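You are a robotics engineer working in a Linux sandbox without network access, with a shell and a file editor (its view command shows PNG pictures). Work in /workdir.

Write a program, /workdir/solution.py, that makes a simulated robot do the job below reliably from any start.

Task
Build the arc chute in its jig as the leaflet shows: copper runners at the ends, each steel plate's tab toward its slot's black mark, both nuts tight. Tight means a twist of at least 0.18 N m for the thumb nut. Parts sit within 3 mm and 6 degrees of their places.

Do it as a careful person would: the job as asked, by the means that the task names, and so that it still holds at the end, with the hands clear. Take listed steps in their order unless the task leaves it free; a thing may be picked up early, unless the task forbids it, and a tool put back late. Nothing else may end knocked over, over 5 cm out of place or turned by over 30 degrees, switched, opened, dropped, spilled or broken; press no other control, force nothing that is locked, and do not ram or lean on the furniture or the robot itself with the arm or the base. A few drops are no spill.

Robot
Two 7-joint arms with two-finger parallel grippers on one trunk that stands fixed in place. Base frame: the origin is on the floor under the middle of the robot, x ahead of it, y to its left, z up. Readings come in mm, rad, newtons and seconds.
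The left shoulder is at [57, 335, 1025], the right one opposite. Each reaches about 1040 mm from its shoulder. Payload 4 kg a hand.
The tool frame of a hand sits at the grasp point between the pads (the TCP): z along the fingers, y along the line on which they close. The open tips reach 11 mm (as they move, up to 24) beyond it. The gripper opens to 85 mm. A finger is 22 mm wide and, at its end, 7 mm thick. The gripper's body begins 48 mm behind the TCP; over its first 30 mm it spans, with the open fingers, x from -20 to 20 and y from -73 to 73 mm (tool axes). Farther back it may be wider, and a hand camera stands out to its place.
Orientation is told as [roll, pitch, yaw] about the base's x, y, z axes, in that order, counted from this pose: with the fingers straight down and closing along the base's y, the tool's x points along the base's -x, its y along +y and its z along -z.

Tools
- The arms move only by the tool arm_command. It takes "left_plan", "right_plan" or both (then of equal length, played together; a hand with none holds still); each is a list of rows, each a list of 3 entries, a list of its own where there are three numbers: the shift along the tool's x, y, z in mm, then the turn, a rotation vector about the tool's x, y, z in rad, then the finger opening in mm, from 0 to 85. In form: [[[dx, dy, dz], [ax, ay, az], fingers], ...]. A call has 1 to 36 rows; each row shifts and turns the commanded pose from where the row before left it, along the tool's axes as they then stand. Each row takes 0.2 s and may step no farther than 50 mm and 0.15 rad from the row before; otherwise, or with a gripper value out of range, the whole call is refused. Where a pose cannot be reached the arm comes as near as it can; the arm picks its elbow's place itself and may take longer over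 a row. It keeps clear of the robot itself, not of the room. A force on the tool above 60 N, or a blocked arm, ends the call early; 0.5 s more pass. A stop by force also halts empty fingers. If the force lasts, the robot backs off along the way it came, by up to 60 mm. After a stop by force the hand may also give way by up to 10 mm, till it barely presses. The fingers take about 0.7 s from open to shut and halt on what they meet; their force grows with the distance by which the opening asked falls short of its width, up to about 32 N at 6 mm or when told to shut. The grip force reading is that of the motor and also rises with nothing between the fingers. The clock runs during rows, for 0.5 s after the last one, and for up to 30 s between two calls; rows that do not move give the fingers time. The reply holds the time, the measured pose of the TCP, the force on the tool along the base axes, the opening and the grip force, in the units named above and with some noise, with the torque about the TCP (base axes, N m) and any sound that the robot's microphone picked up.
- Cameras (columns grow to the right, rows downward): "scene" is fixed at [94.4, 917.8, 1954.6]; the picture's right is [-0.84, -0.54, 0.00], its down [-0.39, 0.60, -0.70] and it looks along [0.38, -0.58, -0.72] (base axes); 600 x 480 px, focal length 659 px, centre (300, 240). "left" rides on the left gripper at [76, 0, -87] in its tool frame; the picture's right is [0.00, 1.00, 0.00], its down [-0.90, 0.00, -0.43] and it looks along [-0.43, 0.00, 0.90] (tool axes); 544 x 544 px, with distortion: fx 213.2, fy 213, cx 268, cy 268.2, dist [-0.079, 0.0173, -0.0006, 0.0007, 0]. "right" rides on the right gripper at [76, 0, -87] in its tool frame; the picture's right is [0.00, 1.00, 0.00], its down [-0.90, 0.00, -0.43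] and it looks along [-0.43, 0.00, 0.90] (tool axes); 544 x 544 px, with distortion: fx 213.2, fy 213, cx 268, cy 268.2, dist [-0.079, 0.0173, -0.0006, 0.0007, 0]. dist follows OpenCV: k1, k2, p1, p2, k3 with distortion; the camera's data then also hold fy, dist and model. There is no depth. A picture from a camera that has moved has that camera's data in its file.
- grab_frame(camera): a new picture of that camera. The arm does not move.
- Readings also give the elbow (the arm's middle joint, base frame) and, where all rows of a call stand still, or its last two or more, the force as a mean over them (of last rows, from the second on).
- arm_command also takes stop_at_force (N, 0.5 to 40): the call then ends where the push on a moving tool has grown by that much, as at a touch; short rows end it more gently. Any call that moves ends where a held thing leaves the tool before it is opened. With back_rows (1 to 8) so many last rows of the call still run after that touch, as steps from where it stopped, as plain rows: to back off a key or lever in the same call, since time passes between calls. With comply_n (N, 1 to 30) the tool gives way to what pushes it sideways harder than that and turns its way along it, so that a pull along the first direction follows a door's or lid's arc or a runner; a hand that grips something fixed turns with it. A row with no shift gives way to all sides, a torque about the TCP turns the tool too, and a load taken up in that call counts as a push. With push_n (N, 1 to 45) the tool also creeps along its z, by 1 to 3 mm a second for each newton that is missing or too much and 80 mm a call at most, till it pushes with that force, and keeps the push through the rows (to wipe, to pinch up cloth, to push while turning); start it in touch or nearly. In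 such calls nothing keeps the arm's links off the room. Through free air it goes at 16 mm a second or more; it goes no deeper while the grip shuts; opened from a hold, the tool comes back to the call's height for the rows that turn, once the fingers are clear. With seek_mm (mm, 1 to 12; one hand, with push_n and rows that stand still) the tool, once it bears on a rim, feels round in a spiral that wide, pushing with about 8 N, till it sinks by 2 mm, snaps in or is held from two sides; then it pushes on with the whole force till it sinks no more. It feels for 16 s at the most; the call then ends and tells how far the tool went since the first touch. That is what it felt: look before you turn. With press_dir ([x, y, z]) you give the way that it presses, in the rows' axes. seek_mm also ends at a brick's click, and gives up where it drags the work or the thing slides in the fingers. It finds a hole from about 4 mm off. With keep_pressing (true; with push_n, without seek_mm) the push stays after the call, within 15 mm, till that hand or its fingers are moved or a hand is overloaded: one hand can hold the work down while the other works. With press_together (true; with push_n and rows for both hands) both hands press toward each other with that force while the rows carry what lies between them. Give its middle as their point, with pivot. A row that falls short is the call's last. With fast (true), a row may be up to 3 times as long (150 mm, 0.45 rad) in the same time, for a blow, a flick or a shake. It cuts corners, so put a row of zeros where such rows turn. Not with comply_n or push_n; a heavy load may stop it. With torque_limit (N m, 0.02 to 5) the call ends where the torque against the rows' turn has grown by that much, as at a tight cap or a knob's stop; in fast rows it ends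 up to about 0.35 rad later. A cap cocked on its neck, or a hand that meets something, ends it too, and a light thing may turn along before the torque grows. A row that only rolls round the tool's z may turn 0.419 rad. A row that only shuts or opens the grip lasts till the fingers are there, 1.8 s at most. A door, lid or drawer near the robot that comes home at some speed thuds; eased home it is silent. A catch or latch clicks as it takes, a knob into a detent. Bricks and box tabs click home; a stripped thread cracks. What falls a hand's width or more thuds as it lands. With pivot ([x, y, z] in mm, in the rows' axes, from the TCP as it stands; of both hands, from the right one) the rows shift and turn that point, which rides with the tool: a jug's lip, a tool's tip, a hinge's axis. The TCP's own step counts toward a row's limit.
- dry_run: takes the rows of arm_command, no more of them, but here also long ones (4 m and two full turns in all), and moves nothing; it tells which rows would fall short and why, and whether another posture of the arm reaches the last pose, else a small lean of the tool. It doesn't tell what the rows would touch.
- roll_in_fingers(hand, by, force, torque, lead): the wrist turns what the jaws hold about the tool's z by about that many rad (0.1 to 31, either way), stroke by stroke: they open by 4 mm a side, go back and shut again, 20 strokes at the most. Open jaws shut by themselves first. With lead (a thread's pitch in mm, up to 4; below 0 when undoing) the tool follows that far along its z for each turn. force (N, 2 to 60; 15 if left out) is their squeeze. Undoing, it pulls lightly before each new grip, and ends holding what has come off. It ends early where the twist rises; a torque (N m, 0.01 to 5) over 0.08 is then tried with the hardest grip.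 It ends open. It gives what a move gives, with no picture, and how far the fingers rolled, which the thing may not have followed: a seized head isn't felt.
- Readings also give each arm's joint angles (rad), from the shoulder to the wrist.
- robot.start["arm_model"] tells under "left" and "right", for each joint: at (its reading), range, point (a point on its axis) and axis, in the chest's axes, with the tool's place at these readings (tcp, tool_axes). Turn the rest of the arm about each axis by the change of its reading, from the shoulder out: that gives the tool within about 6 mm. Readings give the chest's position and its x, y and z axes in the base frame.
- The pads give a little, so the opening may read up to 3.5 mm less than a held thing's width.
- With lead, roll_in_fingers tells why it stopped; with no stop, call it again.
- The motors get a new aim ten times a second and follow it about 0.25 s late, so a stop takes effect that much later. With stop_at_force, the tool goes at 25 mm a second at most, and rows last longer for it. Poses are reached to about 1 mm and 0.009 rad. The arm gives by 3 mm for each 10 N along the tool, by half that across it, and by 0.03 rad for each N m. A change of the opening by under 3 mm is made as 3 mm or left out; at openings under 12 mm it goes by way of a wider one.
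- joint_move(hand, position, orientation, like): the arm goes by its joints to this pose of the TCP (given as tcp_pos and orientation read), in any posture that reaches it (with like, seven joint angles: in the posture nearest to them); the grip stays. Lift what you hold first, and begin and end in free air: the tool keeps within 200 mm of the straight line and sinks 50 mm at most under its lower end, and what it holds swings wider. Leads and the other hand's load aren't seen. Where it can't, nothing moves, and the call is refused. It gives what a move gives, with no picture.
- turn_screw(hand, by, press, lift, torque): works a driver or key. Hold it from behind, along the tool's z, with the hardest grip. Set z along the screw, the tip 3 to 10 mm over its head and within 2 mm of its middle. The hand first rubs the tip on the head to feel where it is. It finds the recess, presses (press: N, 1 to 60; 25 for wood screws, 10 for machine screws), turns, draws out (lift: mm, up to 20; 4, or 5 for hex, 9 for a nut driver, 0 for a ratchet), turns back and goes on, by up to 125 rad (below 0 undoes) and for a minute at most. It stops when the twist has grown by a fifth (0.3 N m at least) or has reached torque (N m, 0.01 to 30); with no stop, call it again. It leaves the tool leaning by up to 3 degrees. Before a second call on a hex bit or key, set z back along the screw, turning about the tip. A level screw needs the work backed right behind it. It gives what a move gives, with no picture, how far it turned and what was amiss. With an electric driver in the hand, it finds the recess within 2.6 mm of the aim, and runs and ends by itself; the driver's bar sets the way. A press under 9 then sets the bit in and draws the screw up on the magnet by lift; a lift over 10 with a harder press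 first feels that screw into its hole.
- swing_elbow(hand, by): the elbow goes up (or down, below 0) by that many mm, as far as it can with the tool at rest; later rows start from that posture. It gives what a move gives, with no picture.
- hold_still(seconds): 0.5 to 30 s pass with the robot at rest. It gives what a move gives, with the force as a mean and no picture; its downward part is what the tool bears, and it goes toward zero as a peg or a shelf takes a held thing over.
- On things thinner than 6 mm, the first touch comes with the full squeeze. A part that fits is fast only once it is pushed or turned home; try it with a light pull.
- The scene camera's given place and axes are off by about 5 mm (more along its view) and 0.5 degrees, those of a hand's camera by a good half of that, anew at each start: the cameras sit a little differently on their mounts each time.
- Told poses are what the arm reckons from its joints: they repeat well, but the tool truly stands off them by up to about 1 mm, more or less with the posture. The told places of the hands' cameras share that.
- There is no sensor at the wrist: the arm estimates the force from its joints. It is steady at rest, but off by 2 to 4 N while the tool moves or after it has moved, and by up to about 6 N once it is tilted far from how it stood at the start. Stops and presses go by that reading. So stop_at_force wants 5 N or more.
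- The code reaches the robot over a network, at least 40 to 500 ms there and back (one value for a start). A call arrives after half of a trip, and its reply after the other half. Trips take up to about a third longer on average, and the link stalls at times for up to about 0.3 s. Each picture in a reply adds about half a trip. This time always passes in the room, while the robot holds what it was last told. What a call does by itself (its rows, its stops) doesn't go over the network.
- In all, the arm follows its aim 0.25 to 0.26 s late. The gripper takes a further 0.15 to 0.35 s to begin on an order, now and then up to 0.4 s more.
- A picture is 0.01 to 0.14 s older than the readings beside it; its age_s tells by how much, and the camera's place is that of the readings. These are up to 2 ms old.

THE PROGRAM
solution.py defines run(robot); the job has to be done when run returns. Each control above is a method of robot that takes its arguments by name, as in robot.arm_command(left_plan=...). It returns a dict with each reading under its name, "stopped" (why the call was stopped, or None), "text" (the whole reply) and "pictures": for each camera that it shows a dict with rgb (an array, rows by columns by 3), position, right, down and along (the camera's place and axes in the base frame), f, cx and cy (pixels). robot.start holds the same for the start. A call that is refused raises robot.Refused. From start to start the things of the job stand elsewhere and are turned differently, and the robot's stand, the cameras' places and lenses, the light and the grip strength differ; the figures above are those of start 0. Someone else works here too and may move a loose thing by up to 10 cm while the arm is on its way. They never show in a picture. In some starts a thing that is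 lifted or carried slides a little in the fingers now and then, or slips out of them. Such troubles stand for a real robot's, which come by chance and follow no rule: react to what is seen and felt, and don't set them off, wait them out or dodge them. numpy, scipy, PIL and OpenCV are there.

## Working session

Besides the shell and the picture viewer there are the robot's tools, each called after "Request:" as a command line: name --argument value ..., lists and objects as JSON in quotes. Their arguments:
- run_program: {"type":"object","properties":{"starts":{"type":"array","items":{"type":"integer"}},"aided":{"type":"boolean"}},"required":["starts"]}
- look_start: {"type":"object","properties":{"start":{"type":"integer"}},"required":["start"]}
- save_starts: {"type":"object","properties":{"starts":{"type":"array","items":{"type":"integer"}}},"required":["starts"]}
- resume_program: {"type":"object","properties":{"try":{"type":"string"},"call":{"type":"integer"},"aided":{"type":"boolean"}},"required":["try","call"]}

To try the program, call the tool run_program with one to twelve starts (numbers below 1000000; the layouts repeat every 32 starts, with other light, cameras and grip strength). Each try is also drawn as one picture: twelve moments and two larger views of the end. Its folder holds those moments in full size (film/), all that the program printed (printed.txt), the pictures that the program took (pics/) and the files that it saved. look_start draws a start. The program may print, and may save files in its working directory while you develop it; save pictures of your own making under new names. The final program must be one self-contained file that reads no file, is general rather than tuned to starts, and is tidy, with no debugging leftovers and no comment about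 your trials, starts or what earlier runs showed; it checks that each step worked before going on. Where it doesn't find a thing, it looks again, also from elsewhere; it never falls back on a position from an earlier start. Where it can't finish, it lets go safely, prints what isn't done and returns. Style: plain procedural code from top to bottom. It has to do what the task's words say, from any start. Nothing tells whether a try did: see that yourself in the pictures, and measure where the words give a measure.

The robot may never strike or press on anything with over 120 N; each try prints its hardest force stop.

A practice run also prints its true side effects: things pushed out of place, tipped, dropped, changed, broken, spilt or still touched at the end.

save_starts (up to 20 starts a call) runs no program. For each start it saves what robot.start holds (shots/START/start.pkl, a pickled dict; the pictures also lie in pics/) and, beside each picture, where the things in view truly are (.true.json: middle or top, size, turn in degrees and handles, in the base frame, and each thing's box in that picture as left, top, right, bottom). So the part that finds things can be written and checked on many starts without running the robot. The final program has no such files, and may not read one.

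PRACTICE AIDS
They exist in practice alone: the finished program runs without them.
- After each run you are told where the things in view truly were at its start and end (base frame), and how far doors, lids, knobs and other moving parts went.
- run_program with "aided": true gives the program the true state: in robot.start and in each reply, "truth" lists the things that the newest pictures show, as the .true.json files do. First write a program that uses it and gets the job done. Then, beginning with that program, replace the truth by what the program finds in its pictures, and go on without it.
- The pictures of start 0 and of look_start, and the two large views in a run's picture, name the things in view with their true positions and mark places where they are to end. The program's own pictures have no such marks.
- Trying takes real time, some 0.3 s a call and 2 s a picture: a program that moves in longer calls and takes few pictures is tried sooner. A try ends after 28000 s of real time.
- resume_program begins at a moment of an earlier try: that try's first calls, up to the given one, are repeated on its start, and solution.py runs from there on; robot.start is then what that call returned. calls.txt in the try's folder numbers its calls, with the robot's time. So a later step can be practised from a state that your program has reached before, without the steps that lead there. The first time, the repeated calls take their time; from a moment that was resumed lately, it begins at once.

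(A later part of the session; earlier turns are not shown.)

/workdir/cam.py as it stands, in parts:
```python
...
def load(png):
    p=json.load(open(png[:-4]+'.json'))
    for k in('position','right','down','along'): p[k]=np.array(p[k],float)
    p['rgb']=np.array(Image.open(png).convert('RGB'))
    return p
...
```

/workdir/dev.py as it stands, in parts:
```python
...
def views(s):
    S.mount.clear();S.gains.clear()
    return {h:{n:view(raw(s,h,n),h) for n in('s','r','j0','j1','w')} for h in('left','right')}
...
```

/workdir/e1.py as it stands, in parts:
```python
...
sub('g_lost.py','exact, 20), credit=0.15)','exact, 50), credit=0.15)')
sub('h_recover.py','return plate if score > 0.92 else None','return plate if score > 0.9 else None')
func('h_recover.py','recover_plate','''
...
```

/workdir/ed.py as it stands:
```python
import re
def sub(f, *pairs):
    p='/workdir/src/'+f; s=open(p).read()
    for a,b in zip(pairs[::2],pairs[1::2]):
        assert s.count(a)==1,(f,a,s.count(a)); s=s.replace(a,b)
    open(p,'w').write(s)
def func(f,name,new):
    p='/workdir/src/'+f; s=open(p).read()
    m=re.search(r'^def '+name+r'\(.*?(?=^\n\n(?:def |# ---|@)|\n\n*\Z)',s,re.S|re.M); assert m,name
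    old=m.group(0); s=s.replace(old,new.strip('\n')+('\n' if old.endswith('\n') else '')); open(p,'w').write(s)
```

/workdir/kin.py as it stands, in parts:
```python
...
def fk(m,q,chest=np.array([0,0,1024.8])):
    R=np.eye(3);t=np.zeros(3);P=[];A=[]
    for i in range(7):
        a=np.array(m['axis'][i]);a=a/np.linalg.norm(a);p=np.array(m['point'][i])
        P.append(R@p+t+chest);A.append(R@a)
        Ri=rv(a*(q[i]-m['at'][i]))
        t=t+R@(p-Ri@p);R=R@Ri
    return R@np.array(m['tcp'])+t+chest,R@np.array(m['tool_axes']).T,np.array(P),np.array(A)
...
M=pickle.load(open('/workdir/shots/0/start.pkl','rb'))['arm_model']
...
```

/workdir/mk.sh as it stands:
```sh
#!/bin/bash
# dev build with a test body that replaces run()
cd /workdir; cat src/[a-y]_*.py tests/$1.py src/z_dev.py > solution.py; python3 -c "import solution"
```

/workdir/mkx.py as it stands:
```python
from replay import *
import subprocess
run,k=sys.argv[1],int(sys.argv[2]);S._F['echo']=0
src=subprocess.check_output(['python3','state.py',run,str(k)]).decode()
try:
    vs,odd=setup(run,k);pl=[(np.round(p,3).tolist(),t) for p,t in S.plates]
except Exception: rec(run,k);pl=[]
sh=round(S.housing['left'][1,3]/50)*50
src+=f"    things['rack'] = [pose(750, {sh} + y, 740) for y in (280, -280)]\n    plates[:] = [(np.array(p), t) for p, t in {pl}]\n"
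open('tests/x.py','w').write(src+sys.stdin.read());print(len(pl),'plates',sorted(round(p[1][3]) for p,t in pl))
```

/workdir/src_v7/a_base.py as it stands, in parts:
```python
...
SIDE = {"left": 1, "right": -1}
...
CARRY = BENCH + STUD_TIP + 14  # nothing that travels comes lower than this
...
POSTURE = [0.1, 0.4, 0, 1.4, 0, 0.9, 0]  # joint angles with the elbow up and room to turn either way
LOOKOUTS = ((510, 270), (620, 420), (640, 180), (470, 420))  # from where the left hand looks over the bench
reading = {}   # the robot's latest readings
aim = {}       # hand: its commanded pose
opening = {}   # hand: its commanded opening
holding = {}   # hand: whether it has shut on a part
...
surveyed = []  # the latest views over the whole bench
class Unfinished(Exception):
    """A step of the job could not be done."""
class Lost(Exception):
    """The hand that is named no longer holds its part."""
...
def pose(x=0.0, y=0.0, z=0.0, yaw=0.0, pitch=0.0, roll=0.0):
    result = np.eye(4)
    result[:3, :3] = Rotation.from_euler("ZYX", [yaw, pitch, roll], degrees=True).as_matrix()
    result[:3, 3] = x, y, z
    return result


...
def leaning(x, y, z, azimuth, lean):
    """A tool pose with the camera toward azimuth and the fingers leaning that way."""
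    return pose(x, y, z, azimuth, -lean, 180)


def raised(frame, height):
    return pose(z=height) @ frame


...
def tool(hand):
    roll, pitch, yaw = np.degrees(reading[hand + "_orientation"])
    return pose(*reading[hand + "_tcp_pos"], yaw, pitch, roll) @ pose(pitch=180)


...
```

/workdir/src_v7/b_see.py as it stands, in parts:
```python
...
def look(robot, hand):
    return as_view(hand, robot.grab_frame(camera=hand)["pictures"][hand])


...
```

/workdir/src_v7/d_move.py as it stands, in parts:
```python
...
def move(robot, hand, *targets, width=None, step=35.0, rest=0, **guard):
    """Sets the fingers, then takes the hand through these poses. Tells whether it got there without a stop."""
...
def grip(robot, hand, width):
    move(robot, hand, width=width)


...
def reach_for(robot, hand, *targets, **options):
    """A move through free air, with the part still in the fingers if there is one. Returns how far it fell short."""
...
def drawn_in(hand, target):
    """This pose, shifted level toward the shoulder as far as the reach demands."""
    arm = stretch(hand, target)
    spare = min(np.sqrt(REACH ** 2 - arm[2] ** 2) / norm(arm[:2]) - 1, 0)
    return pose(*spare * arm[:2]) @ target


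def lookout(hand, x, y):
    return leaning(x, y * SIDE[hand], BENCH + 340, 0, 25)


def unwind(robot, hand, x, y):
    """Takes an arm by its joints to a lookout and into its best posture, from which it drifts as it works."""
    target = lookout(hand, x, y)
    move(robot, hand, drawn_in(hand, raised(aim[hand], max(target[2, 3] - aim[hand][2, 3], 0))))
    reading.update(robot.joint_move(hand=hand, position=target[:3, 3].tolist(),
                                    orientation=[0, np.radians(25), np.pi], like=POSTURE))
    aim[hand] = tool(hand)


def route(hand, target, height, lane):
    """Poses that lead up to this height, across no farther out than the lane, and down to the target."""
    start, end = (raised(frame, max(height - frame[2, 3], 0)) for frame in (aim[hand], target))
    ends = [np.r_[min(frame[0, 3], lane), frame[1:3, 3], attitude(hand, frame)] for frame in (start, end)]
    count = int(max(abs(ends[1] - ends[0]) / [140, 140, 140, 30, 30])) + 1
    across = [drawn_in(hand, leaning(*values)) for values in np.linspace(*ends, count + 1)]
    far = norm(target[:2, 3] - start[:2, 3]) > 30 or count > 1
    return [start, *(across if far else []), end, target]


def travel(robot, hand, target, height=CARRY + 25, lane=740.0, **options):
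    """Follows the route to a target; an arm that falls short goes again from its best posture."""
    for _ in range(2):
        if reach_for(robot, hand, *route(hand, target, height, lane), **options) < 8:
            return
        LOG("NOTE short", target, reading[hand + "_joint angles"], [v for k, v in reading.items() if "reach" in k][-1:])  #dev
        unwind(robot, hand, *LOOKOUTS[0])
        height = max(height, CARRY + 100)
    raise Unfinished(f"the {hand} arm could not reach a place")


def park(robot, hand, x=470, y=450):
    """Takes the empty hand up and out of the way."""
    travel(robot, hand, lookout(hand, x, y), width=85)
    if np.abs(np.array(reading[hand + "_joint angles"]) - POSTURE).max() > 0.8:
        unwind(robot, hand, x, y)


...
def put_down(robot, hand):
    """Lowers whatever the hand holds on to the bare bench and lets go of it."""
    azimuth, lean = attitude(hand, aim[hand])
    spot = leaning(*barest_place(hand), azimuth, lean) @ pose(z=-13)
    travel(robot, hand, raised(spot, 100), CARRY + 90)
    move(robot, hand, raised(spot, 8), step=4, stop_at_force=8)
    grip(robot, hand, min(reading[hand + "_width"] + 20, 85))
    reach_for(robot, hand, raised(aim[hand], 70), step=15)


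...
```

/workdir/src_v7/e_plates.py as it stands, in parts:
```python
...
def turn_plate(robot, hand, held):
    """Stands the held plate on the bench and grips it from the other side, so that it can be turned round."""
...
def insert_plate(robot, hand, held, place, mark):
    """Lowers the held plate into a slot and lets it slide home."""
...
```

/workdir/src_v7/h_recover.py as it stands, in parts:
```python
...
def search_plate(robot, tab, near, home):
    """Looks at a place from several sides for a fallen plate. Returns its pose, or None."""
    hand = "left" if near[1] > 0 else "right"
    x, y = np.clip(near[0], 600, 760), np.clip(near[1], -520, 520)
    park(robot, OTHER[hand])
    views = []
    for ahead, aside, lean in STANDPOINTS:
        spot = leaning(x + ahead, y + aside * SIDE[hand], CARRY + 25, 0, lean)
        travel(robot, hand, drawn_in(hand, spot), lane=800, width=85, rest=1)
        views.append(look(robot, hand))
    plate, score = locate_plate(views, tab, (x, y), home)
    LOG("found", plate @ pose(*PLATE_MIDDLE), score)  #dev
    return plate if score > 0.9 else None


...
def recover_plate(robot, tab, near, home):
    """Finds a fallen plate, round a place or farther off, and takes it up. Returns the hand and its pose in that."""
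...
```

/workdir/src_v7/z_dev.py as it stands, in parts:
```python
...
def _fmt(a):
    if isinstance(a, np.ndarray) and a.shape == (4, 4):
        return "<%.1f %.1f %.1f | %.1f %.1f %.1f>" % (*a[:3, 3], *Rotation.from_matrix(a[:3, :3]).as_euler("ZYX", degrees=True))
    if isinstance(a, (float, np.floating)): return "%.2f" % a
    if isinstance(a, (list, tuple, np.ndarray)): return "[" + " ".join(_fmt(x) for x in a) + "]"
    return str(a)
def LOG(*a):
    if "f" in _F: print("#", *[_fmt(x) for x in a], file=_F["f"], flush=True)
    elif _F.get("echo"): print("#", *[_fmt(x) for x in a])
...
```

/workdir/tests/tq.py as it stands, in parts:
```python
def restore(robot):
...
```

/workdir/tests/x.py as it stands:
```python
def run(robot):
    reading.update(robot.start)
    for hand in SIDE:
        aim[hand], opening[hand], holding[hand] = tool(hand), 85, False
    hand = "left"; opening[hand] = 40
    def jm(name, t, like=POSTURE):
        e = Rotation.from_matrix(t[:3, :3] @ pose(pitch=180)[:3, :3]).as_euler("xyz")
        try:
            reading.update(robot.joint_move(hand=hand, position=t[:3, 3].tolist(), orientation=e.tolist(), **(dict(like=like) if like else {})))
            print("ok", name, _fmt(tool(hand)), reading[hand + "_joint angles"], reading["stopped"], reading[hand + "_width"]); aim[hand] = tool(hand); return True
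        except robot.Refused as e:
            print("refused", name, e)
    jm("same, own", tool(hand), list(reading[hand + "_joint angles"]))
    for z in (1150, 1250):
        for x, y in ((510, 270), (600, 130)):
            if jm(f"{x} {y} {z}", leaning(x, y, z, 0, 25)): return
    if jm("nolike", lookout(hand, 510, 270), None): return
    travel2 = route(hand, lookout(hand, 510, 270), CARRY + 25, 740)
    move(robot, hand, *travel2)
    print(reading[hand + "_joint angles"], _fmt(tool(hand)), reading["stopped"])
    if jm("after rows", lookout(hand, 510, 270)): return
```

Request:
resume_program --try "045_start137" --call 113

```text
start 137: the program ran to its end; ended at 275 s after 6 calls; force stops 0; side effects: chute plate5 is still touched; picture: runs/047_start137/film.png
truly, at the start (base frame, mm): arc runner middle [750.0, 345.0, 784.0], turned -90.0 degrees; splitter plate middle [750.0, 323.0, 784.0], turned -90.0 degrees; splitter plate middle [750.0, 301.0, 784.0], turned -90.0 degrees; splitter plate middle [750.0, 281.0, 784.0], turned -90.0 degrees; splitter plate middle [750.0, 259.0, 784.0], turned -90.0 degrees; splitter plate middle [750.0, 237.0, 784.0], turned -90.0 degrees; splitter plate middle [750.0, 215.0, 784.0], turned -90.0 degrees; splitter plate middle [750.0, -213.0, 784.0], turned -90.0 degrees; splitter plate middle [750.0, -235.0, 784.0], turned -90.0 degrees; splitter plate middle [750.0, -257.0, 784.0], turned -90.0 degrees; splitter plate middle [750.0, -281.0, 784.0], turned -90.0 degrees; splitter plate middle [750.0, -301.0, 784.0], turned -90.0 degrees; splitter plate middle [750.0, -325.0, 784.0], turned -90.0 degrees; arc runner middle [750.0, -345.0, 784.0], turned -90.0 degrees; chute hood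 middle [602.0, 214.0, 759.0], turned -94.0 degrees; flame filter middle [551.0, -287.0, 744.0], turned 64.0 degrees
truly, at the end (base frame, mm): arc runner middle [725.0, 66.0, 791.0], turned -90.0 degrees; splitter plate middle [750.0, 323.0, 784.0], turned -90.0 degrees; splitter plate middle [750.0, 301.0, 784.0], turned -90.0 degrees; splitter plate middle [750.0, 281.0, 784.0], turned -90.0 degrees; splitter plate middle [750.0, 259.0, 784.0], turned -90.0 degrees; splitter plate middle [508.0, 270.0, 1056.0], turned 0.0 degrees; splitter plate middle [726.0, 55.0, 791.0], turned 90.0 degrees; splitter plate middle [750.0, -213.0, 784.0], turned -90.0 degrees; splitter plate middle [750.0, -235.0, 784.0], turned -90.0 degrees; splitter plate middle [750.0, -257.0, 784.0], turned -90.0 degrees; splitter plate middle [750.0, -281.0, 784.0], turned -90.0 degrees; splitter plate middle [750.0, -301.0, 784.0], turned -90.0 degrees; splitter plate middle [750.0, -325.0, 784.0], turned -90.0 degrees; arc runner middle [725.0, -65.0, 791.0], turned -90.0 degrees; chute hood middle [602.0, 214.0, 759.0], turned -94.0 degrees; flame filter middle [551.0, -287.0, 744.0], turned 64.0 degrees
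ok same, own <597.1 135.1 914.1 | 10.3 14.2 178.9> [0.71, 1.26, 1.635, 0.934, 1.787, -2.053, -3.065] None 44.1
refused 510 270 1150 it found no way there; nothing moved
refused 600 130 1150 it found no way there; nothing moved
refused 510 270 1250 it found no way there; nothing moved
refused 600 130 1250 it found no way there; nothing moved
ok nolike <510.1 269.9 1080.2 | -0.0 -24.9 -179.9> [1.148, 0.956, 2.192, 1.81, 1.998, -1.651, -2.215] None 44.1
```

```bash
cd /workdir; python3 - <<'E'
s=open('tests/x.py').read()
s=s[:s.index('    jm("same, own"')]+'''    jm("nolike", lookout(hand, 510, 270), None)
    if jm("then like", lookout(hand, 510, 270)): return
    for x, y in LOOKOUTS[1:]:
        if jm(f"like {x} {y}", lookout(hand, x, y)): return
    reading.update(robot.swing_elbow(hand=hand, by=300))
    print(reading[hand + "_joint angles"], _fmt(tool(hand)), reading["stopped"])
    if jm("after swing", lookout(hand, 510, 270)): return
    move(robot, hand, leaning(600, 270, 1080, 0, 55))
    print(reading[hand + "_joint angles"], _fmt(tool(hand)), reading["stopped"])
    if jm("after lean", lookout(hand, 510, 270)): return
'''
open('tests/x.py','w').write(s)
E
./mk.sh x
```

```text
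(no output)
```

Request:
resume_program --try "045_start137" --call 113

```text
start 137: the program ran to its end; ended at 279 s after 9 calls; force stops 0; side effects: chute plate5 is still touched; picture: runs/048_start137/film.png
truly, at the start (base frame, mm): arc runner middle [750.0, 345.0, 784.0], turned -90.0 degrees; splitter plate middle [750.0, 323.0, 784.0], turned -90.0 degrees; splitter plate middle [750.0, 301.0, 784.0], turned -90.0 degrees; splitter plate middle [750.0, 281.0, 784.0], turned -90.0 degrees; splitter plate middle [750.0, 259.0, 784.0], turned -90.0 degrees; splitter plate middle [750.0, 237.0, 784.0], turned -90.0 degrees; splitter plate middle [750.0, 215.0, 784.0], turned -90.0 degrees; splitter plate middle [750.0, -213.0, 784.0], turned -90.0 degrees; splitter plate middle [750.0, -235.0, 784.0], turned -90.0 degrees; splitter plate middle [750.0, -257.0, 784.0], turned -90.0 degrees; splitter plate middle [750.0, -281.0, 784.0], turned -90.0 degrees; splitter plate middle [750.0, -301.0, 784.0], turned -90.0 degrees; splitter plate middle [750.0, -325.0, 784.0], turned -90.0 degrees; arc runner middle [750.0, -345.0, 784.0], turned -90.0 degrees; chute hood middle [602.0, 214.0, 759.0], turned -94.0 degrees; flame filter middle [551.0, -287.0, 744.0], turned 64.0 degrees
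truly, at the end (base frame, mm): arc runner middle [725.0, 66.0, 791.0], turned -90.0 degrees; splitter plate middle [750.0, 323.0, 784.0], turned -90.0 degrees; splitter plate middle [750.0, 301.0, 784.0], turned -90.0 degrees; splitter plate middle [750.0, 281.0, 784.0], turned -90.0 degrees; splitter plate middle [750.0, 259.0, 784.0], turned -90.0 degrees; splitter plate middle [610.0, 269.0, 1058.0], turned 0.0 degrees; splitter plate middle [726.0, 55.0, 791.0], turned 90.0 degrees; splitter plate middle [750.0, -213.0, 784.0], turned -90.0 degrees; splitter plate middle [750.0, -235.0, 784.0], turned -90.0 degrees; splitter plate middle [750.0, -257.0, 784.0], turned -90.0 degrees; splitter plate middle [750.0, -281.0, 784.0], turned -90.0 degrees; splitter plate middle [750.0, -301.0, 784.0], turned -90.0 degrees; splitter plate middle [750.0, -325.0, 784.0], turned -90.0 degrees; arc runner middle [725.0, -65.0, 791.0], turned -90.0 degrees; chute hood middle [602.0, 214.0, 759.0], turned -94.0 degrees; flame filter middle [551.0, -287.0, 744.0], turned 64.0 degrees
ok nolike <510.0 270.2 1080.4 | 0.0 -25.1 -179.8> [1.155, 0.955, 2.192, 1.815, 2.0, -1.642, -2.213] None 44.1
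refused then like it found no way there; nothing moved
refused like 620 420 it found no way there; nothing moved
refused like 640 180 it found no way there; nothing moved
refused like 470 420 it found no way there; nothing moved
[1.529, 0.257, 1.662, 1.82, 2.775, -0.925, -2.904] <509.8 270.3 1079.6 | 0.1 -25.0 179.9> None
refused after swing it found no way there; nothing moved
[1.126, 0.122, 1.033, 2.136, 2.307, 0.019, -2.447] <599.7 269.6 1079.6 | -0.2 -55.0 179.9> None
refused after lean it found no way there; nothing moved
```

```bash
cd /workdir; python3 - <<'E'
s=open('tests/x.py').read()
s=s[:s.index('    jm("nolike"')]+'''    def J(n): print(n, reading[hand + "_joint angles"], _fmt(tool(hand)), reading["stopped"])
    base = lookout(hand, 510, 270)
    move(robot, hand, *route(hand, base, CARRY + 25, 740)); J("base")
    move(robot, hand, base); J("base")
    s = np.sign(reading[hand + "_joint angles"][4]) * SIDE[hand]
    for k in (1, -1):
        for pitch, roll in ((0, 40), (50, 50), (90, 30), (90, 0), (0, 0)):
            move(robot, hand, base @ pose(z=-310) @ pose(0, 0, 0, 0, pitch, roll * s * k) @ pose(z=310)); J((pitch, roll * s * k))
        if reading[hand + "_joint angles"][5] > 0: break
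    jm("like", lookout(hand, 510, 270))
'''
open('tests/x.py','w').write(s)
E
./mk.sh x
```

```text
(no output)
```

Request:
resume_program --try "045_start137" --call 113

```text
start 137: the program ran to its end; ended at 296 s after 13 calls; force stops 0; side effects: chute plate5 is still touched; picture: runs/049_start137/film.png
truly, at the start (base frame, mm): arc runner middle [750.0, 345.0, 784.0], turned -90.0 degrees; splitter plate middle [750.0, 323.0, 784.0], turned -90.0 degrees; splitter plate middle [750.0, 301.0, 784.0], turned -90.0 degrees; splitter plate middle [750.0, 281.0, 784.0], turned -90.0 degrees; splitter plate middle [750.0, 259.0, 784.0], turned -90.0 degrees; splitter plate middle [750.0, 237.0, 784.0], turned -90.0 degrees; splitter plate middle [750.0, 215.0, 784.0], turned -90.0 degrees; splitter plate middle [750.0, -213.0, 784.0], turned -90.0 degrees; splitter plate middle [750.0, -235.0, 784.0], turned -90.0 degrees; splitter plate middle [750.0, -257.0, 784.0], turned -90.0 degrees; splitter plate middle [750.0, -281.0, 784.0], turned -90.0 degrees; splitter plate middle [750.0, -301.0, 784.0], turned -90.0 degrees; splitter plate middle [750.0, -325.0, 784.0], turned -90.0 degrees; arc runner middle [750.0, -345.0, 784.0], turned -90.0 degrees; chute hood middle [602.0, 214.0, 759.0], turned -94.0 degrees; flame filter middle [551.0, -287.0, 744.0], turned 64.0 degrees
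truly, at the end (base frame, mm): arc runner middle [725.0, 66.0, 791.0], turned -90.0 degrees; splitter plate middle [750.0, 323.0, 784.0], turned -90.0 degrees; splitter plate middle [750.0, 301.0, 784.0], turned -90.0 degrees; splitter plate middle [750.0, 281.0, 784.0], turned -90.0 degrees; splitter plate middle [750.0, 259.0, 784.0], turned -90.0 degrees; splitter plate middle [508.0, 270.0, 1056.0], turned 0.0 degrees; splitter plate middle [726.0, 55.0, 791.0], turned 90.0 degrees; splitter plate middle [750.0, -213.0, 784.0], turned -90.0 degrees; splitter plate middle [750.0, -235.0, 784.0], turned -90.0 degrees; splitter plate middle [750.0, -257.0, 784.0], turned -90.0 degrees; splitter plate middle [750.0, -281.0, 784.0], turned -90.0 degrees; splitter plate middle [750.0, -301.0, 784.0], turned -90.0 degrees; splitter plate middle [750.0, -325.0, 784.0], turned -90.0 degrees; arc runner middle [725.0, -65.0, 791.0], turned -90.0 degrees; chute hood middle [602.0, 214.0, 759.0], turned -94.0 degrees; flame filter middle [551.0, -287.0, 744.0], turned 64.0 degrees
base [1.23, 0.845, 2.105, 1.82, 2.086, -1.497, -2.274] <509.3 270.9 1079.8 | 0.0 -25.1 179.9> None
base [1.23, 0.846, 2.103, 1.819, 2.084, -1.497, -2.276] <509.6 269.9 1079.5 | 0.0 -25.1 179.8> None
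(0, np.float64(40.0)) [1.068, 1.047, 2.281, 1.81, 2.314, -1.215, -2.183] <479.6 469.8 1146.7 | 0.0 -25.0 -140.1> None
(50, np.float64(50.0)) [0.979, 1.147, 2.375, 1.808, 1.822, -0.805, -2.543] <571.8 507.8 1309.2 | -0.2 -75.0 -129.5> None
(90, np.float64(30.0)) [0.96, 1.164, 2.4, 1.813, 0.88, -0.651, -2.302] <621.7 425.2 1474.2 | 179.6 -64.7 30.2> None
(90, np.float64(0.0)) [0.946, 1.178, 2.424, 1.808, 0.506, -1.101, -2.08] <659.0 269.3 1492.3 | -179.6 -65.1 -0.4> None
(0, np.float64(0.0)) [1.124, 0.991, 2.227, 1.817, 1.969, -1.703, -2.187] <509.2 269.9 1079.9 | -0.1 -25.1 179.9> None
(0, np.float64(-40.0)) [1.365, 0.63, 1.937, 1.815, 1.759, -1.707, -2.403] <480.0 70.6 1146.6 | 0.3 -24.8 139.6> None
(50, np.float64(-50.0)) [1.374, 0.613, 1.927, 1.806, 1.175, -1.515, -1.789] <572.3 32.1 1310.1 | -0.9 -74.8 130.9> None
(90, np.float64(-30.0)) [1.299, 0.752, 2.03, 1.817, 0.546, -1.318, -1.367] <621.8 114.4 1474.1 | 180.0 -64.9 -30.0> None
(90, np.float64(-0.0)) [1.241, 0.827, 2.087, 1.815, 0.447, -0.855, -1.442] <660.5 270.6 1491.4 | -179.9 -65.0 -0.1> None
(0, np.float64(-0.0)) [1.363, 0.654, 1.958, 1.822, 2.267, -1.251, -2.436] <509.4 269.7 1079.3 | -0.0 -25.1 -179.7> None
refused like it found no way there; nothing moved
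```

```bash
cd /workdir; python3 - <<'E'
s=open('tests/x.py').read()
s=s[:s.index('    def J(n)')]+'''    def J(n): print(n, reading[hand + "_joint angles"], _fmt(tool(hand)), reading["stopped"])
    spot = leaning(680, 205, 770, -27, 0)
    move(robot, hand, raised(spot, 100), spot); J("down")
    grip(robot, hand, 70)
    move(robot, hand, raised(spot, 100), leaning(610, 140, 850, 10, -14), leaning(610, 100, 850, 30, -25));J("limit")
    move(robot, hand, raised(aim[hand], 200));J("up")
    if jm("like", lookout(hand, 510, 270)): return
    jm("nolike", lookout(hand, 510, 270), None)
    if jm("like", lookout(hand, 510, 270)): return
    reading.update(robot.swing_elbow(hand=hand, by=300)); J("swing")
    if jm("like", lookout(hand, 510, 270)): return
'''
open('tests/x.py','w').write(s)
E
./mk.sh x
```

```text
(no output)
```

Request:
resume_program --try "045_start137" --call 113

```text
start 137: the program ran to its end; ended at 289 s after 5 calls; force stops 0; side effects: none; picture: runs/050_start137/film.png
truly, at the start (base frame, mm): arc runner middle [750.0, 345.0, 784.0], turned -90.0 degrees; splitter plate middle [750.0, 323.0, 784.0], turned -90.0 degrees; splitter plate middle [750.0, 301.0, 784.0], turned -90.0 degrees; splitter plate middle [750.0, 281.0, 784.0], turned -90.0 degrees; splitter plate middle [750.0, 259.0, 784.0], turned -90.0 degrees; splitter plate middle [750.0, 237.0, 784.0], turned -90.0 degrees; splitter plate middle [750.0, 215.0, 784.0], turned -90.0 degrees; splitter plate middle [750.0, -213.0, 784.0], turned -90.0 degrees; splitter plate middle [750.0, -235.0, 784.0], turned -90.0 degrees; splitter plate middle [750.0, -257.0, 784.0], turned -90.0 degrees; splitter plate middle [750.0, -281.0, 784.0],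 turned -90.0 degrees; splitter plate middle [750.0, -301.0, 784.0], turned -90.0 degrees; splitter plate middle [750.0, -325.0, 784.0], turned -90.0 degrees; arc runner middle [750.0, -345.0, 784.0], turned -90.0 degrees; chute hood middle [602.0, 214.0, 759.0], turned -94.0 degrees; flame filter middle [551.0, -287.0, 744.0], turned 64.0 degrees
truly, at the end (base frame, mm): arc runner middle [725.0, 66.0, 791.0], turned -90.0 degrees; splitter plate middle [750.0, 323.0, 784.0], turned -90.0 degrees; splitter plate middle [750.0, 301.0, 784.0], turned -90.0 degrees; splitter plate middle [750.0, 281.0, 784.0], turned -90.0 degrees; splitter plate middle [750.0, 259.0, 784.0], turned -90.0 degrees; splitter plate middle [671.0, 210.0, 741.0], turned -166.0 degrees; splitter plate middle [726.0, 55.0, 791.0], turned 90.0 degrees; splitter plate middle [750.0, -213.0, 784.0], turned -90.0 degrees; splitter plate middle [750.0, -235.0, 784.0], turned -90.0 degrees; splitter plate middle [750.0, -257.0, 784.0], turned -90.0 degrees; splitter plate middle [750.0, -281.0, 784.0], turned -90.0 degrees; splitter plate middle [750.0, -301.0, 784.0], turned -90.0 degrees; splitter plate middle [750.0, -325.0, 784.0], turned -90.0 degrees; arc runner middle [725.0, -65.0, 791.0], turned -90.0 degrees; chute hood middle [600.0, 214.0, 759.0], turned -94.0 degrees; flame filter middle [551.0, -287.0, 744.0], turned 64.0 degrees
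down [0.672, 1.386, 1.436, 1.101, 1.792, -1.534, -2.255] <680.6 204.6 769.8 | -27.1 -0.3 180.0> None
limit [0.696, 1.412, 1.737, 0.949, 1.623, -2.051, -3.06] <608.3 138.8 849.9 | 11.1 14.5 179.8> None
up [0.696, 1.332, 1.681, 0.935, 1.712, -2.049, -3.06] <604.9 139.6 883.2 | 10.8 14.3 179.5> None
ok like <509.7 270.0 1080.1 | 0.1 -25.4 179.9> [-0.066, 0.056, -0.264, 1.791, 0.126, 0.864, -0.255] None 70.5
```

```bash
cd /workdir; grep -c "NOTE short" runs/0*/log.txt | grep -v ":0"; python3 - <<'E'
from ed import *
sub('d_move.py','''        unwind(robot, hand, *LOOKOUTS[0])
        height = max(height, CARRY + 100)
''','''        try:
            unwind(robot, hand, *LOOKOUTS[0])
        except robot.Refused:
            if not holding[hand]:
                raise
            # The wrist can be turned over only with empty fingers.
            put_down(robot, hand)
            raise Lost(hand) from None
        height = max(height, CARRY + 100)
''','''    travel(robot, hand, raised(spot, 100), CARRY + 90)
''','''    reach_for(robot, hand, *route(hand, raised(spot, 100), CARRY + 90, 740))
''')
sub('h_recover.py','''        views.append(look(robot, hand))
    plate, score''','''        views.append(look(robot, hand))
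    park(robot, hand, *LOOKOUTS[0])
    plate, score''')
E
cat src/e_plates.py; cat tests/sab.py; cat state.py
```

```text
runs/026_start32/log.txt:1
runs/026_start45/log.txt:1
runs/045_start137/log.txt:2
runs/045_start139/log.txt:2
# ---------------------------------------------------------------- runners and plates

LANE, LOW = -70.0, 62.0  # plates travel this far in front of the housing's middle, their feet this high


def pinch(plate, tab, azimuth, lean):
    """The tool pose that holds a plate by its tab, or a runner by the shoulder that stays clear of the stud."""
    return leaning(*placed(plate, (11, 0, 69) if tab else (-12, 0, 57)), azimuth, lean) @ pose(z=-13)


def squared(held, axis, middle):
    """A plate's pose in the tool frame once the pads have drawn this axis and this point of it between them."""
    turn = Rotation.align_vectors([[0, np.sign(held[1, axis]), 0]], [held[:3, axis]])[0]
    result = pose(0, 0, 0, *turn.as_euler("ZYX", degrees=True)) @ held
    result[:3, 3] += placed(held, middle) * [1, 0, 1] - placed(result, middle)
    return result


def watch(robot, hand):
    """Sets a hand where its camera looks along the lane."""
    side = SIDE[hand]
    spot = housing[hand] @ leaning(LANE, 170 * side, 130, -90 * side, 57)
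    if norm(aim[hand] - spot) > 5:
        travel(robot, hand, spot, width=85)


def carry_plate(robot, hand, held, target):
    """Takes the held plate low along the lane in front of the jig and the racks to a pose."""
    travel(robot, hand, target @ inv(held), BENCH + LOW + inv(held)[2, 3], housing[hand][0, 3] + LANE - 10)


def take_plate(robot, hand, plate, tab):
    """Draws a standing plate from its slot and returns its pose in the tool frame."""
    hold = pinch(plate, tab, wrapped(heading(plate), 180), 30)
    travel(robot, hand, raised(hold, 34), width=14)
    # Only the tips fit between the plates until the fingers are nearly shut.
    move(robot, hand, raised(hold, 19), step=5, stop_at_force=8)
    if not move(robot, hand, hold, width=6, step=5, stop_at_force=12) and tool(hand)[2, 3] > hold[2, 3] + 5:
        raise Lost(hand)
    seize(robot, hand)
    held = squared(inv(tool(hand)) @ plate, 1, (0, 0, 65))
    reach_for(robot, hand, raised(aim[hand], 30), step=10)
    return held


def turn_plate(robot, hand, held):
    """Stands the held plate on the bench and grips it from the other side, so that it can be turned round."""
    azimuth = -90 * SIDE[hand]
    spot = turning_spot(hand, [pinch(pose(yaw=yaw), 1, azimuth, lean) for yaw in (90, -90) for lean in (30, -30)])
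    plate = spot @ pose(yaw=azimuth + 180 * (held[0, 0] < 0))
    carry_plate(robot, hand, held, raised(plate, 18))
    move(robot, hand, raised(plate, -3) @ inv(held), step=2, stop_at_force=6)
    LOG("stand", (tool(hand) @ held)[:3, 3] - plate[:3, 3])  #dev
    check_hold()
    grip(robot, hand, 6)
    reach_for(robot, hand, *(pinch(plate, 1, azimuth, lean) for lean in np.linspace(30, -30, 10)))
    seize(robot, hand)
    return squared(inv(tool(hand)) @ plate, 1, (0, 0, 65))


def seat_of(hand, place, mark):
    return housing[hand] @ pose(0, place, SLOT_FLOOR, 180 * (mark < 0))


def insert_plate(robot, hand, held, place, mark):
    """Lowers the held plate into a slot and lets it slide home."""
    seat, lines = seat_of(hand, place, mark), plate_outline(mark)
    edges = outline([lines[:-5], lines[-2:]] if mark else [lines[:6]], step=2.0)
    for miss in (0, 0.8, -0.8, 0, 1.6, -1.6):
        carry_plate(robot, hand, held, housing[hand] @ pose(LANE, 0, LOW, 180 * (mark < 0)))
        held = measure_held(look(robot, OTHER[hand]), hand, held, [edges], (4, 0.05, 3, 0.05, 4, 0.05))
        over = pose(0, miss, LOW - SLOT_FLOOR) @ seat
        if reach_for(robot, hand, pose(LANE) @ over @ inv(held), over @ inv(held), step=25) > 3:
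            unwind(robot, hand, *LOOKOUTS[0])
            continue
        move(robot, hand, raised(over, SLOT_FLOOR + 17 - LOW) @ inv(held), step=3, stop_at_force=8)
        check_hold()
        plate = inv(seat) @ tool(hand) @ held
        if plate[2, 3] < 27 and norm(plate[:2, 3]) < 4:
            return
    raise Unfinished("a plate would not enter its slot")


def seated(robot, hand, place, mark):
    """Presses where the plate's tab belongs, and tells whether it is there at the right height."""
    spot = placed(seat_of(hand, place, mark), (13, 0, 78) if mark else (-3, -1.5 * np.sign(place), 78))
    azimuth, lean = (0, 30) if attitude(hand, aim[hand])[1] > 0 else (180, -30)
    return -4.5 < press(robot, hand, spot, azimuth, lean, 1) < 3


_fit = fit_plate
_rng = []
def fit_plate(robot, hand, plate, place, mark):
    if not _rng: _rng.append(np.random.default_rng(int(robot.start["pictures"]["scene"]["rgb"].sum()) + SEED))
    r = _rng[0]
    _F["drop"] = None if r.random() > CHANCE else r.uniform(25, 130) if r.random() < 0.7 else r.uniform(100, 380)
    _fit(robot, hand, plate, place, mark)
    _F["drop"] = None
def start_nut(robot, along): pass
def fasten(robot, hand): return True
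SEED, CHANCE = 0, 0.3
import sys,pickle,numpy as np
d=pickle.load(open(f'/workdir/runs/{sys.argv[1]}/p{int(sys.argv[2]):03d}.pkl','rb'))
print("def restore(robot):\n    reading.update(robot.start)")
for n in('mount','gains','housing'):
    for h,v in d[n].items(): print(f"    {n}['{h}'] = np.array({np.round(np.array(v,float),6).tolist()})")
print("    for h in SIDE: aim[h], opening[h], holding[h] = tool(h), (0 if reading[h+'_finger_force'] > 15 else min(85, round(reading[h+'_width']))), reading[h+'_finger_force'] > 15")
print("    things['jig'] = [housing['left']]")
```

```bash
cd /workdir; python3 - <<'E'
from ed import *
sub('d_move.py','''        try:
            unwind(robot, hand, *LOOKOUTS[0])
        except robot.Refused:
            if not holding[hand]:
                raise
            # The wrist can be turned over only with empty fingers.
            put_down(robot, hand)
            raise Lost(hand) from None
''','''        unwind(robot, hand, *LOOKOUTS[0])
''','''    reading.update(robot.joint_move(hand=hand, position=target[:3, 3].tolist(),
                                    orientation=[0, np.radians(25), np.pi], like=POSTURE))
''','''    try:
        reading.update(robot.joint_move(hand=hand, position=target[:3, 3].tolist(),
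                                        orientation=[0, np.radians(25), np.pi], like=POSTURE))
    except robot.Refused:
        if not holding[hand]:
            raise
        # The wrist turns over only with empty fingers.
        put_down(robot, hand)
        raise Lost(hand) from None
''')
E
grep -n "PIC\|SABOT\|LOST" runs/045_start137/log.txt | awk '$1+0>0' | tail -14 | cut -c1-120;  grep "PIC\|SABOT\|LOST" runs/045_start139/log.txt | tail -12 | cut -c1-120
```

```text
45:24 PIC p009 right prepare><genexpr>>study
63:32 PIC p010 left fit_plates>fit_plate>fit_plate>insert_plate
81:48 PIC p011 right fit_plates>fit_plate>fit_plate>insert_plate
104:68 PIC p012 right fit_plates>fit_plate>fit_plate>insert_plate
119:# SABOTAGE
121:# LOST <645.2 235.4 882.1 | -0.7 -30.3 -179.6>
128:88 PIC p013 left fit_plates>fit_plate>fit_plate>recover_plate>survey
129:89 PIC p014 right fit_plates>fit_plate>fit_plate>recover_plate>survey
139:93 PIC p015 left fit_plates>fit_plate>fit_plate>recover_plate>search_plate
141:95 PIC p016 left fit_plates>fit_plate>fit_plate>recover_plate>search_plate
143:97 PIC p017 left fit_plates>fit_plate>fit_plate>recover_plate>search_plate
145:99 PIC p018 left fit_plates>fit_plate>fit_plate>recover_plate>search_plate
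147:101 PIC p019 left fit_plates>fit_plate>fit_plate>recover_plate>search_plate
149:103 PIC p020 left fit_plates>fit_plate>fit_plate>recover_plate>search_plate
276 PIC p047 left fit_plates>fit_plate>fit_plate>recover_plate>search_plate
278 PIC p048 left fit_plates>fit_plate>fit_plate>recover_plate>search_plate
280 PIC p049 left fit_plates>fit_plate>fit_plate>recover_plate>search_plate
# LOST <590.2 416.4 843.4 | 7.2 -0.1 -160.3>
295 PIC p050 left fit_plates>fit_plate>fit_plate>recover_plate>survey
296 PIC p051 right fit_plates>fit_plate>fit_plate>recover_plate>survey
300 PIC p052 left fit_plates>fit_plate>fit_plate>recover_plate>search_plate
302 PIC p053 left fit_plates>fit_plate>fit_plate>recover_plate>search_plate
304 PIC p054 left fit_plates>fit_plate>fit_plate>recover_plate>search_plate
306 PIC p055 left fit_plates>fit_plate>fit_plate>recover_plate>search_plate
308 PIC p056 left fit_plates>fit_plate>fit_plate>recover_plate>search_plate
310 PIC p057 left fit_plates>fit_plate>fit_plate>recover_plate>search_plate
```

```bash
cd /workdir; python3 mkx.py 045_start137 13 <<'E'
def run(robot):
    restore(robot)
    opening["left"], holding["left"] = 40, True
    d = _pk.load(open("/workdir/runs/045_start137/p013.pkl", "rb")) if False else None
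    surveyed[:] = [look(robot, hand) for hand in SIDE]
    try:
        travel(robot, "left", pose(610, -4.7, 836.6, 90, 44.9, 180), CARRY - 30, 620)
        print("arrived")
    except Lost as lost:
        print("lost", _fmt(tool("left")))
    near = tool("left")[:3, 3]
    reach_for(robot, "left", raised(aim["left"], 32), step=15)
    try:
        hand, held = recover_plate(robot, 1, near, pose(750, 237, 745))
        print("got", hand, _fmt(held))
        if held[0, 0] * -1 < 0:
            held = turn_plate(robot, hand, held)
        insert_plate(robot, hand, held, 45, -1)
        print("inserted")
    except Lost: print("lost again")
E
./mk.sh x
```

```text
13 plates [-325, -301, -281, -257, -235, -213, -65, 55, 66, 259, 281, 301, 323]
```

Request:
resume_program --try "045_start137" --call 110

```text
start 137: the program ran to its end; ended at 287 s after 18 calls; force stops 0; side effects: none; picture: runs/051_start137/film.png
truly, at the start (base frame, mm): arc runner middle [750.0, 345.0, 784.0], turned -90.0 degrees; splitter plate middle [750.0, 323.0, 784.0], turned -90.0 degrees; splitter plate middle [750.0, 301.0, 784.0], turned -90.0 degrees; splitter plate middle [750.0, 281.0, 784.0], turned -90.0 degrees; splitter plate middle [750.0, 259.0, 784.0], turned -90.0 degrees; splitter plate middle [750.0, 237.0, 784.0], turned -90.0 degrees; splitter plate middle [750.0, 215.0, 784.0], turned -90.0 degrees; splitter plate middle [750.0, -213.0, 784.0], turned -90.0 degrees; splitter plate middle [750.0, -235.0, 784.0], turned -90.0 degrees; splitter plate middle [750.0, -257.0, 784.0], turned -90.0 degrees; splitter plate middle [750.0, -281.0, 784.0], turned -90.0 degrees; splitter plate middle [750.0, -301.0, 784.0], turned -90.0 degrees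; splitter plate middle [750.0, -325.0, 784.0], turned -90.0 degrees; arc runner middle [750.0, -345.0, 784.0], turned -90.0 degrees; chute hood middle [602.0, 214.0, 759.0], turned -94.0 degrees; flame filter middle [551.0, -287.0, 744.0], turned 64.0 degrees
truly, at the end (base frame, mm): arc runner middle [725.0, 66.0, 791.0], turned -90.0 degrees; splitter plate middle [750.0, 323.0, 784.0], turned -90.0 degrees; splitter plate middle [750.0, 301.0, 784.0], turned -90.0 degrees; splitter plate middle [750.0, 281.0, 784.0], turned -90.0 degrees; splitter plate middle [750.0, 259.0, 784.0], turned -90.0 degrees; splitter plate middle [532.0, 75.0, 741.0], turned -128.0 degrees; splitter plate middle [726.0, 55.0, 791.0], turned 90.0 degrees; splitter plate middle [750.0, -213.0, 784.0], turned -90.0 degrees; splitter plate middle [750.0, -235.0, 784.0], turned -90.0 degrees; splitter plate middle [750.0, -257.0, 784.0], turned -90.0 degrees; splitter plate middle [750.0, -281.0, 784.0], turned -90.0 degrees; splitter plate middle [750.0, -301.0, 784.0], turned -90.0 degrees; splitter plate middle [750.0, -325.0, 784.0], turned -90.0 degrees; arc runner middle [725.0, -65.0, 791.0], turned -90.0 degrees; chute hood middle [602.0, 214.0, 759.0], turned -94.0 degrees; flame filter middle [551.0, -287.0, 744.0], turned 64.0 degrees
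lost <546.6 80.8 860.9 | 11.6 14.6 179.9>
line 54, in _answer
Refused: it found no way there; nothing moved
```

```bash
cd /workdir; cut -c1-210 runs/051_start137/log.txt | tail -50
```

```text
4 t270 l travel>reach_for <615.4 139.2 850.3 | 9.9 14.1 179.0> w 44.1 F [0.9, 0.4, -1.0] Tz 0.18 J0.7,1.4,1.7,0.9,1.6,-2.0,-3.1  
# NOTE short <610.0 -4.7 836.6 | 90.0 44.9 180.0> [0.68 1.41 1.73 0.93 1.61 -2.04 -3.05] [row 1 (row 1: joint 6, 7 at its end (1 is at the shoulder); short by 11.0 mm and 0.122 rad)]
# odd {'left hand out of reach, approached as far as the arm can': 'row 3 (row 3: joint 6, 7 at its end (1 is at the shoulder); short by 34.0 mm and 0.0 rad)'}
5 t271 l travel>unwind <598.4 135.7 915.1 | 9.9 14.1 179.0> w 44.1 F [0.7, 0.8, -1.8] Tz 0.12 J0.7,1.3,1.6,0.9,1.8,-2.1,-3.1  
6 t274 l travel>unwind>put_down>reach_for <551.1 87.2 780.2 | 9.6 13.8 -179.2> w 44.1 F [1.3, 0.5, -0.6] Tz -0.03 J0.9,1.4,1.4,1.2,1.9,-1.7,-3.0  
# odd {'left hand out of reach, approached as far as the arm can': 'row 1 (row 1: joint 6, 7 at its end (1 is at the shoulder); short by 7.0 mm and 0.017 rad)'}
7 t275 l travel>unwind>put_down>reach_for <550.3 79.2 795.4 | 11.9 14.7 -179.5> w 44.1 F [0.8, 1.3, -0.8] Tz 0.2 J0.9,1.5,1.8,1.2,1.6,-2.0,-3.1  
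# odd {'left hand out of reach, approached as far as the arm can': 'row 2 (row 2: joint 6, 7 at its end (1 is at the shoulder); short by 4.0 mm and 0.017 rad)'}
8 t276 l travel>unwind>put_down <549.1 78.7 791.1 | 11.9 14.9 -179.6> w 44.1 F [0.5, -0.2, -1.0] Tz 0.09 J0.9,1.6,1.8,1.2,1.5,-2.1,-3.1  
9 t277 l travel>unwind>put_down>grip <549.1 78.7 791.0 | 11.9 14.9 -179.6> w 64.4 F [0.5, -0.3, -0.6] Tz 0.1 J0.9,1.6,1.8,1.2,1.5,-2.1,-3.1  
10 t279 l travel>unwind>put_down>reach_for <546.7 80.7 861.2 | 11.6 14.6 179.8> w 64.4 F [0.8, 1.4, -0.3] Tz 0.05 J0.9,1.4,1.7,1.2,1.7,-2.1,-3.1  
# odd {'left hand out of reach, approached as far as the arm can': 'row 1 (row 1: joint 6, 7 at its end (1 is at the shoulder); short by 7.0 mm and 0.035 rad)'}
11 t280 l travel>unwind>put_down>reach_for <546.6 80.8 860.9 | 11.6 14.6 179.9> w 64.4 F [0.9, 1.3, -0.2] Tz 0.06 J0.9,1.4,1.7,1.2,1.7,-2.1,-3.1  
# odd {'left hand out of reach, approached as far as the arm can': 'row 3 (row 3: joint 6, 7 at its end (1 is at the shoulder); short by 11.0 mm and 0.0 rad)'}
12 t281 l reach_for <546.0 81.9 882.1 | 11.6 14.6 179.9> w 64.4 F [0.0, 0.7, -0.3] Tz 0.05 J0.9,1.3,1.7,1.1,1.7,-2.1,-3.1  
# odd {'left hand out of reach, approached as far as the arm can': 'row 1 (row 1: joint 6, 7 at its end (1 is at the shoulder); short by 4.0 mm and 0.0 rad)'}
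13 t282 l reach_for <545.9 81.7 884.0 | 11.6 14.6 179.9> w 64.4 F [-0.1, 0.1, -1.7] Tz -0.05 J0.9,1.3,1.7,1.1,1.7,-2.1,-3.1  
14 t285 l recover_plate>survey>park>travel>reach_for <509.0 273.2 1076.2 | -0.4 -25.2 179.6> w 85.3 F [0.9, 2.0, 0.3] Tz 0.09 J1.3,0.8,2.1,1.8,2.1,-1.4,-2.3  
15 t286 l recover_plate>survey>park>travel>reach_for <509.4 270.7 1079.0 | 0.1 -25.2 179.7> w 85.3 F [1.9, 0.7, -0.1] Tz -0.01 J1.3,0.8,2.1,1.8,2.1,-1.4,-2.3  
16 t287 l recover_plate>survey>park>unwind <509.4 270.9 1078.9 | 0.1 -25.2 179.7> w 85.3 F [1.8, 0.6, -0.1] Tz -0.01 J1.3,0.8,2.1,1.8,2.1,-1.4,-2.3  
# Traceback (most recent call last):
  File "solution.py", line 1660, in run
    try: _run(_Rec(robot))
         ~~~~^^^^^^^^^^^^^
  File "solution.py", line 1605, in run
    hand, held = recover_plate(robot, 1, near, pose(750, 237, 745))
                 ~~~~~~~~~~~~~^^^^^^^^^^^^^^^^^^^^^^^^^^^^^^^^^^^^^
  File "solution.py", line 1432, in recover_plate
    survey(robot, LOOSE)
    ~~~~~~^^^^^^^^^^^^^^
  File "solution.py", line 559, in survey
    park(robot, hand, *LOOKOUTS[attempt % len(LOOKOUTS)])
    ~~~~^^^^^^^^^^^^^^^^^^^^^^^^^^^^^^^^^^^^^^^^^^^^^^^^^
  File "solution.py", line 553, in park
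    unwind(robot, hand, x, y)
    ~~~~~~^^^^^^^^^^^^^^^^^^^
  File "solution.py", line 517, in unwind
    reading.update(robot.joint_move(hand=hand, position=target[:3, 3].tolist(),
                   ~~~~~~~~~~~~~~~~^^^^^^^^^^^^^^^^^^^^^^^^^^^^^^^^^^^^^^^^^^^^
                                    orientation=[0, np.radians(25), np.pi], like=POSTURE))
                                    ^^^^^^^^^^^^^^^^^^^^^^^^^^^^^^^^^^^^^^^^^^^^^^^^^^^^^
  File "solution.py", line 1639, in call
    r = getattr(s.r, name)(**k); s.n += 1
           ~~~~~~~~~~~~^^
Refused: it found no way there; nothing moved
```

```bash
cd /workdir; cat > jm.py <<'E'
from kin import *
np.set_printoptions(precision=2,suppress=True,linewidth=150)
m=M['left']
def path(q0,q1):
    P=np.array([fk(m,np.array(q0)*(1-s)+np.array(q1)*s)[0] for s in np.linspace(0,1,41)])
    Z=np.array([fk(m,np.array(q0)*(1-s)+np.array(q1)*s)[1][2,2] for s in np.linspace(0,1,41)])
    a,b=P[0],P[-1];d=b-a
    t=np.clip((P-a)@d/max(d@d,1e-6),0,1);dev=np.linalg.norm(P-a-t[:,None]*d,axis=1).max()
    return 'sink %.0f dev %.0f tilt %.0f'%(min(a[2],b[2])-P[:,2].min(),dev,np.degrees(np.arccos(-Z.max())))
q1=[-0.066, 0.056, -0.264, 1.791, 0.126, 0.864, -0.255]
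if __name__=='__main__':
  for n,q in (('ref held',[0.71, 1.258, 1.635, 0.934, 1.789, -2.053, -3.065]),('ok empty',[0.696, 1.332, 1.681, 0.935, 1.712, -2.049, -3.06]),('ref straight',[0.691, 1.37, 1.906, 0.937, 1.506, -0.78, -3.042]),
   ('ref held',[1.155, 0.955, 2.192, 1.815, 2.0, -1.642, -2.213]),('ref held swing',[1.529, 0.257, 1.662, 1.82, 2.775, -0.925, -2.904]),('ref held lean',[1.126, 0.122, 1.033, 2.136, 2.307, 0.019, -2.447]),
   ('ref empty',[1.3,0.8,2.1,1.8,2.1,-1.4,-2.3]),('ok empty',[1.5,0.2,1.55,1.8,2.9,-0.9,-3.05]),('ok start',[-0.539, 0.082, 0.276, 1.607, -0.023, 1.456, -2.327])):
    print(n,path(q,q1))
E
python3 jm.py; grep -h -B1 "unwind" runs/04[015]*/log.txt | grep -A1 "unwind" | grep -o "J[-0-9.,]*" | awk -F, '$6<0' | sort | uniq -c | sort -rn | head -40
```

```text
ref held sink 0 dev 403 tilt 82
ok empty sink 0 dev 405 tilt 81
ref straight sink 0 dev 327 tilt 81
ref held sink 9 dev 289 tilt 65
ref held swing sink 0 dev 239 tilt 70
ref held lean sink 0 dev 114 tilt 63
ref empty sink 0 dev 256 tilt 66
ok empty sink 0 dev 240 tilt 71
ok start sink 2 dev 51 tilt 25
      4 J1.5,0.2,1.6,1.8,2.9,-0.9,-3.0
      3 J1.5,0.5,1.8,1.8,2.5,-1.1,-2.6
      3 J1.5,0.4,1.8,1.8,2.5,-1.0,-2.7
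      3 J1.5,0.4,1.7,1.8,2.6,-1.0,-2.8
      3 J1.5,0.3,1.7,1.8,2.7,-0.9,-2.9
      3 J1.4,0.5,1.8,1.8,2.5,-1.1,-2.6
      2 J1.5,0.3,1.7,1.8,2.7,-1.0,-2.8
      2 J1.5,0.3,1.7,1.8,2.7,-0.9,-2.8
      2 J1.5,0.2,1.6,1.8,2.8,-0.9,-3.0
      2 J1.3,0.7,2.0,1.8,2.2,-1.3,-2.4
      1 J1.5,0.4,1.8,1.8,2.6,-1.0,-2.8
      1 J1.5,0.4,1.8,1.8,2.5,-1.1,-2.6
      1 J1.5,0.4,1.8,1.8,2.5,-1.0,-2.6
      1 J1.5,0.4,1.7,1.8,2.6,-1.0,-2.7
      1 J1.5,0.3,1.6,1.8,2.8,-0.9,-2.9
      1 J1.5,0.2,1.7,1.8,2.8,-0.9,-2.9
      1 J1.5,0.2,1.6,1.8,2.8,-0.9,-2.9
      1 J1.5,0.2,1.5,1.8,2.9,-0.9,-3.1
      1 J1.4,0.5,1.9,1.8,2.4,-1.1,-2.6
      1 J1.4,0.5,1.9,1.8,2.4,-1.1,-2.5
      1 J0.7,1.3,1.6,0.9,1.8,-2.1,-3.1
      1 J0.5,1.3,1.7,1.1,1.7,-2.1,-3.1
      1 J-0.1,1.1,1.2,0.6,2.2,-2.0,-3.1
      1 J-0.0,0.9,0.6,0.6,2.7,-2.1,-3.1
```

```bash
cd /workdir; python3 - <<'E'
from ed import *
func('d_move.py','unwind','''def unwind(robot, hand, x, y):
    """Takes an arm by its joints to a lookout and into its best posture, from which it drifts as it works."""
    target = lookout(hand, x, y)
    move(robot, hand, drawn_in(hand, raised(aim[hand], max(target[2, 3] - aim[hand][2, 3], 0))))
    for lean in (55, 45, 65, 25):
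        try:
            reading.update(robot.joint_move(hand=hand, position=target[:3, 3].tolist(),
                                            orientation=[0, np.radians(25), np.pi], like=POSTURE))
            aim[hand] = tool(hand)
            return
        except robot.Refused:
            # A wrist that has turned over comes back most easily when it is straight and the hand is empty.
            LOG("NOTE refused", reading[hand + "_joint angles"])  #dev
            if holding[hand]:
                put_down(robot, hand)
                raise Lost(hand) from None
            reach_for(robot, hand, *route(hand, leaning(600, 270 * SIDE[hand], target[2, 3], 0, lean), CARRY, 740))
            reading.update(robot.swing_elbow(hand=hand, by=300))
    raise Unfinished(f"the {hand} arm could not be brought back to its best posture")
''')
E
grep -n "def unwind" -A24 src/d_move.py | tail -5; ./mk.sh x
```

```text
105-
106-def route(hand, target, height, lane):
107-    """Poses that lead up to this height, across no farther out than the lane, and down to the target."""
108-    start, end = (raised(frame, max(height - frame[2, 3], 0)) for frame in (aim[hand], target))
109-    ends = [np.r_[min(frame[0, 3], lane), frame[1:3, 3], attitude(hand, frame)] for frame in (start, end)]
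```

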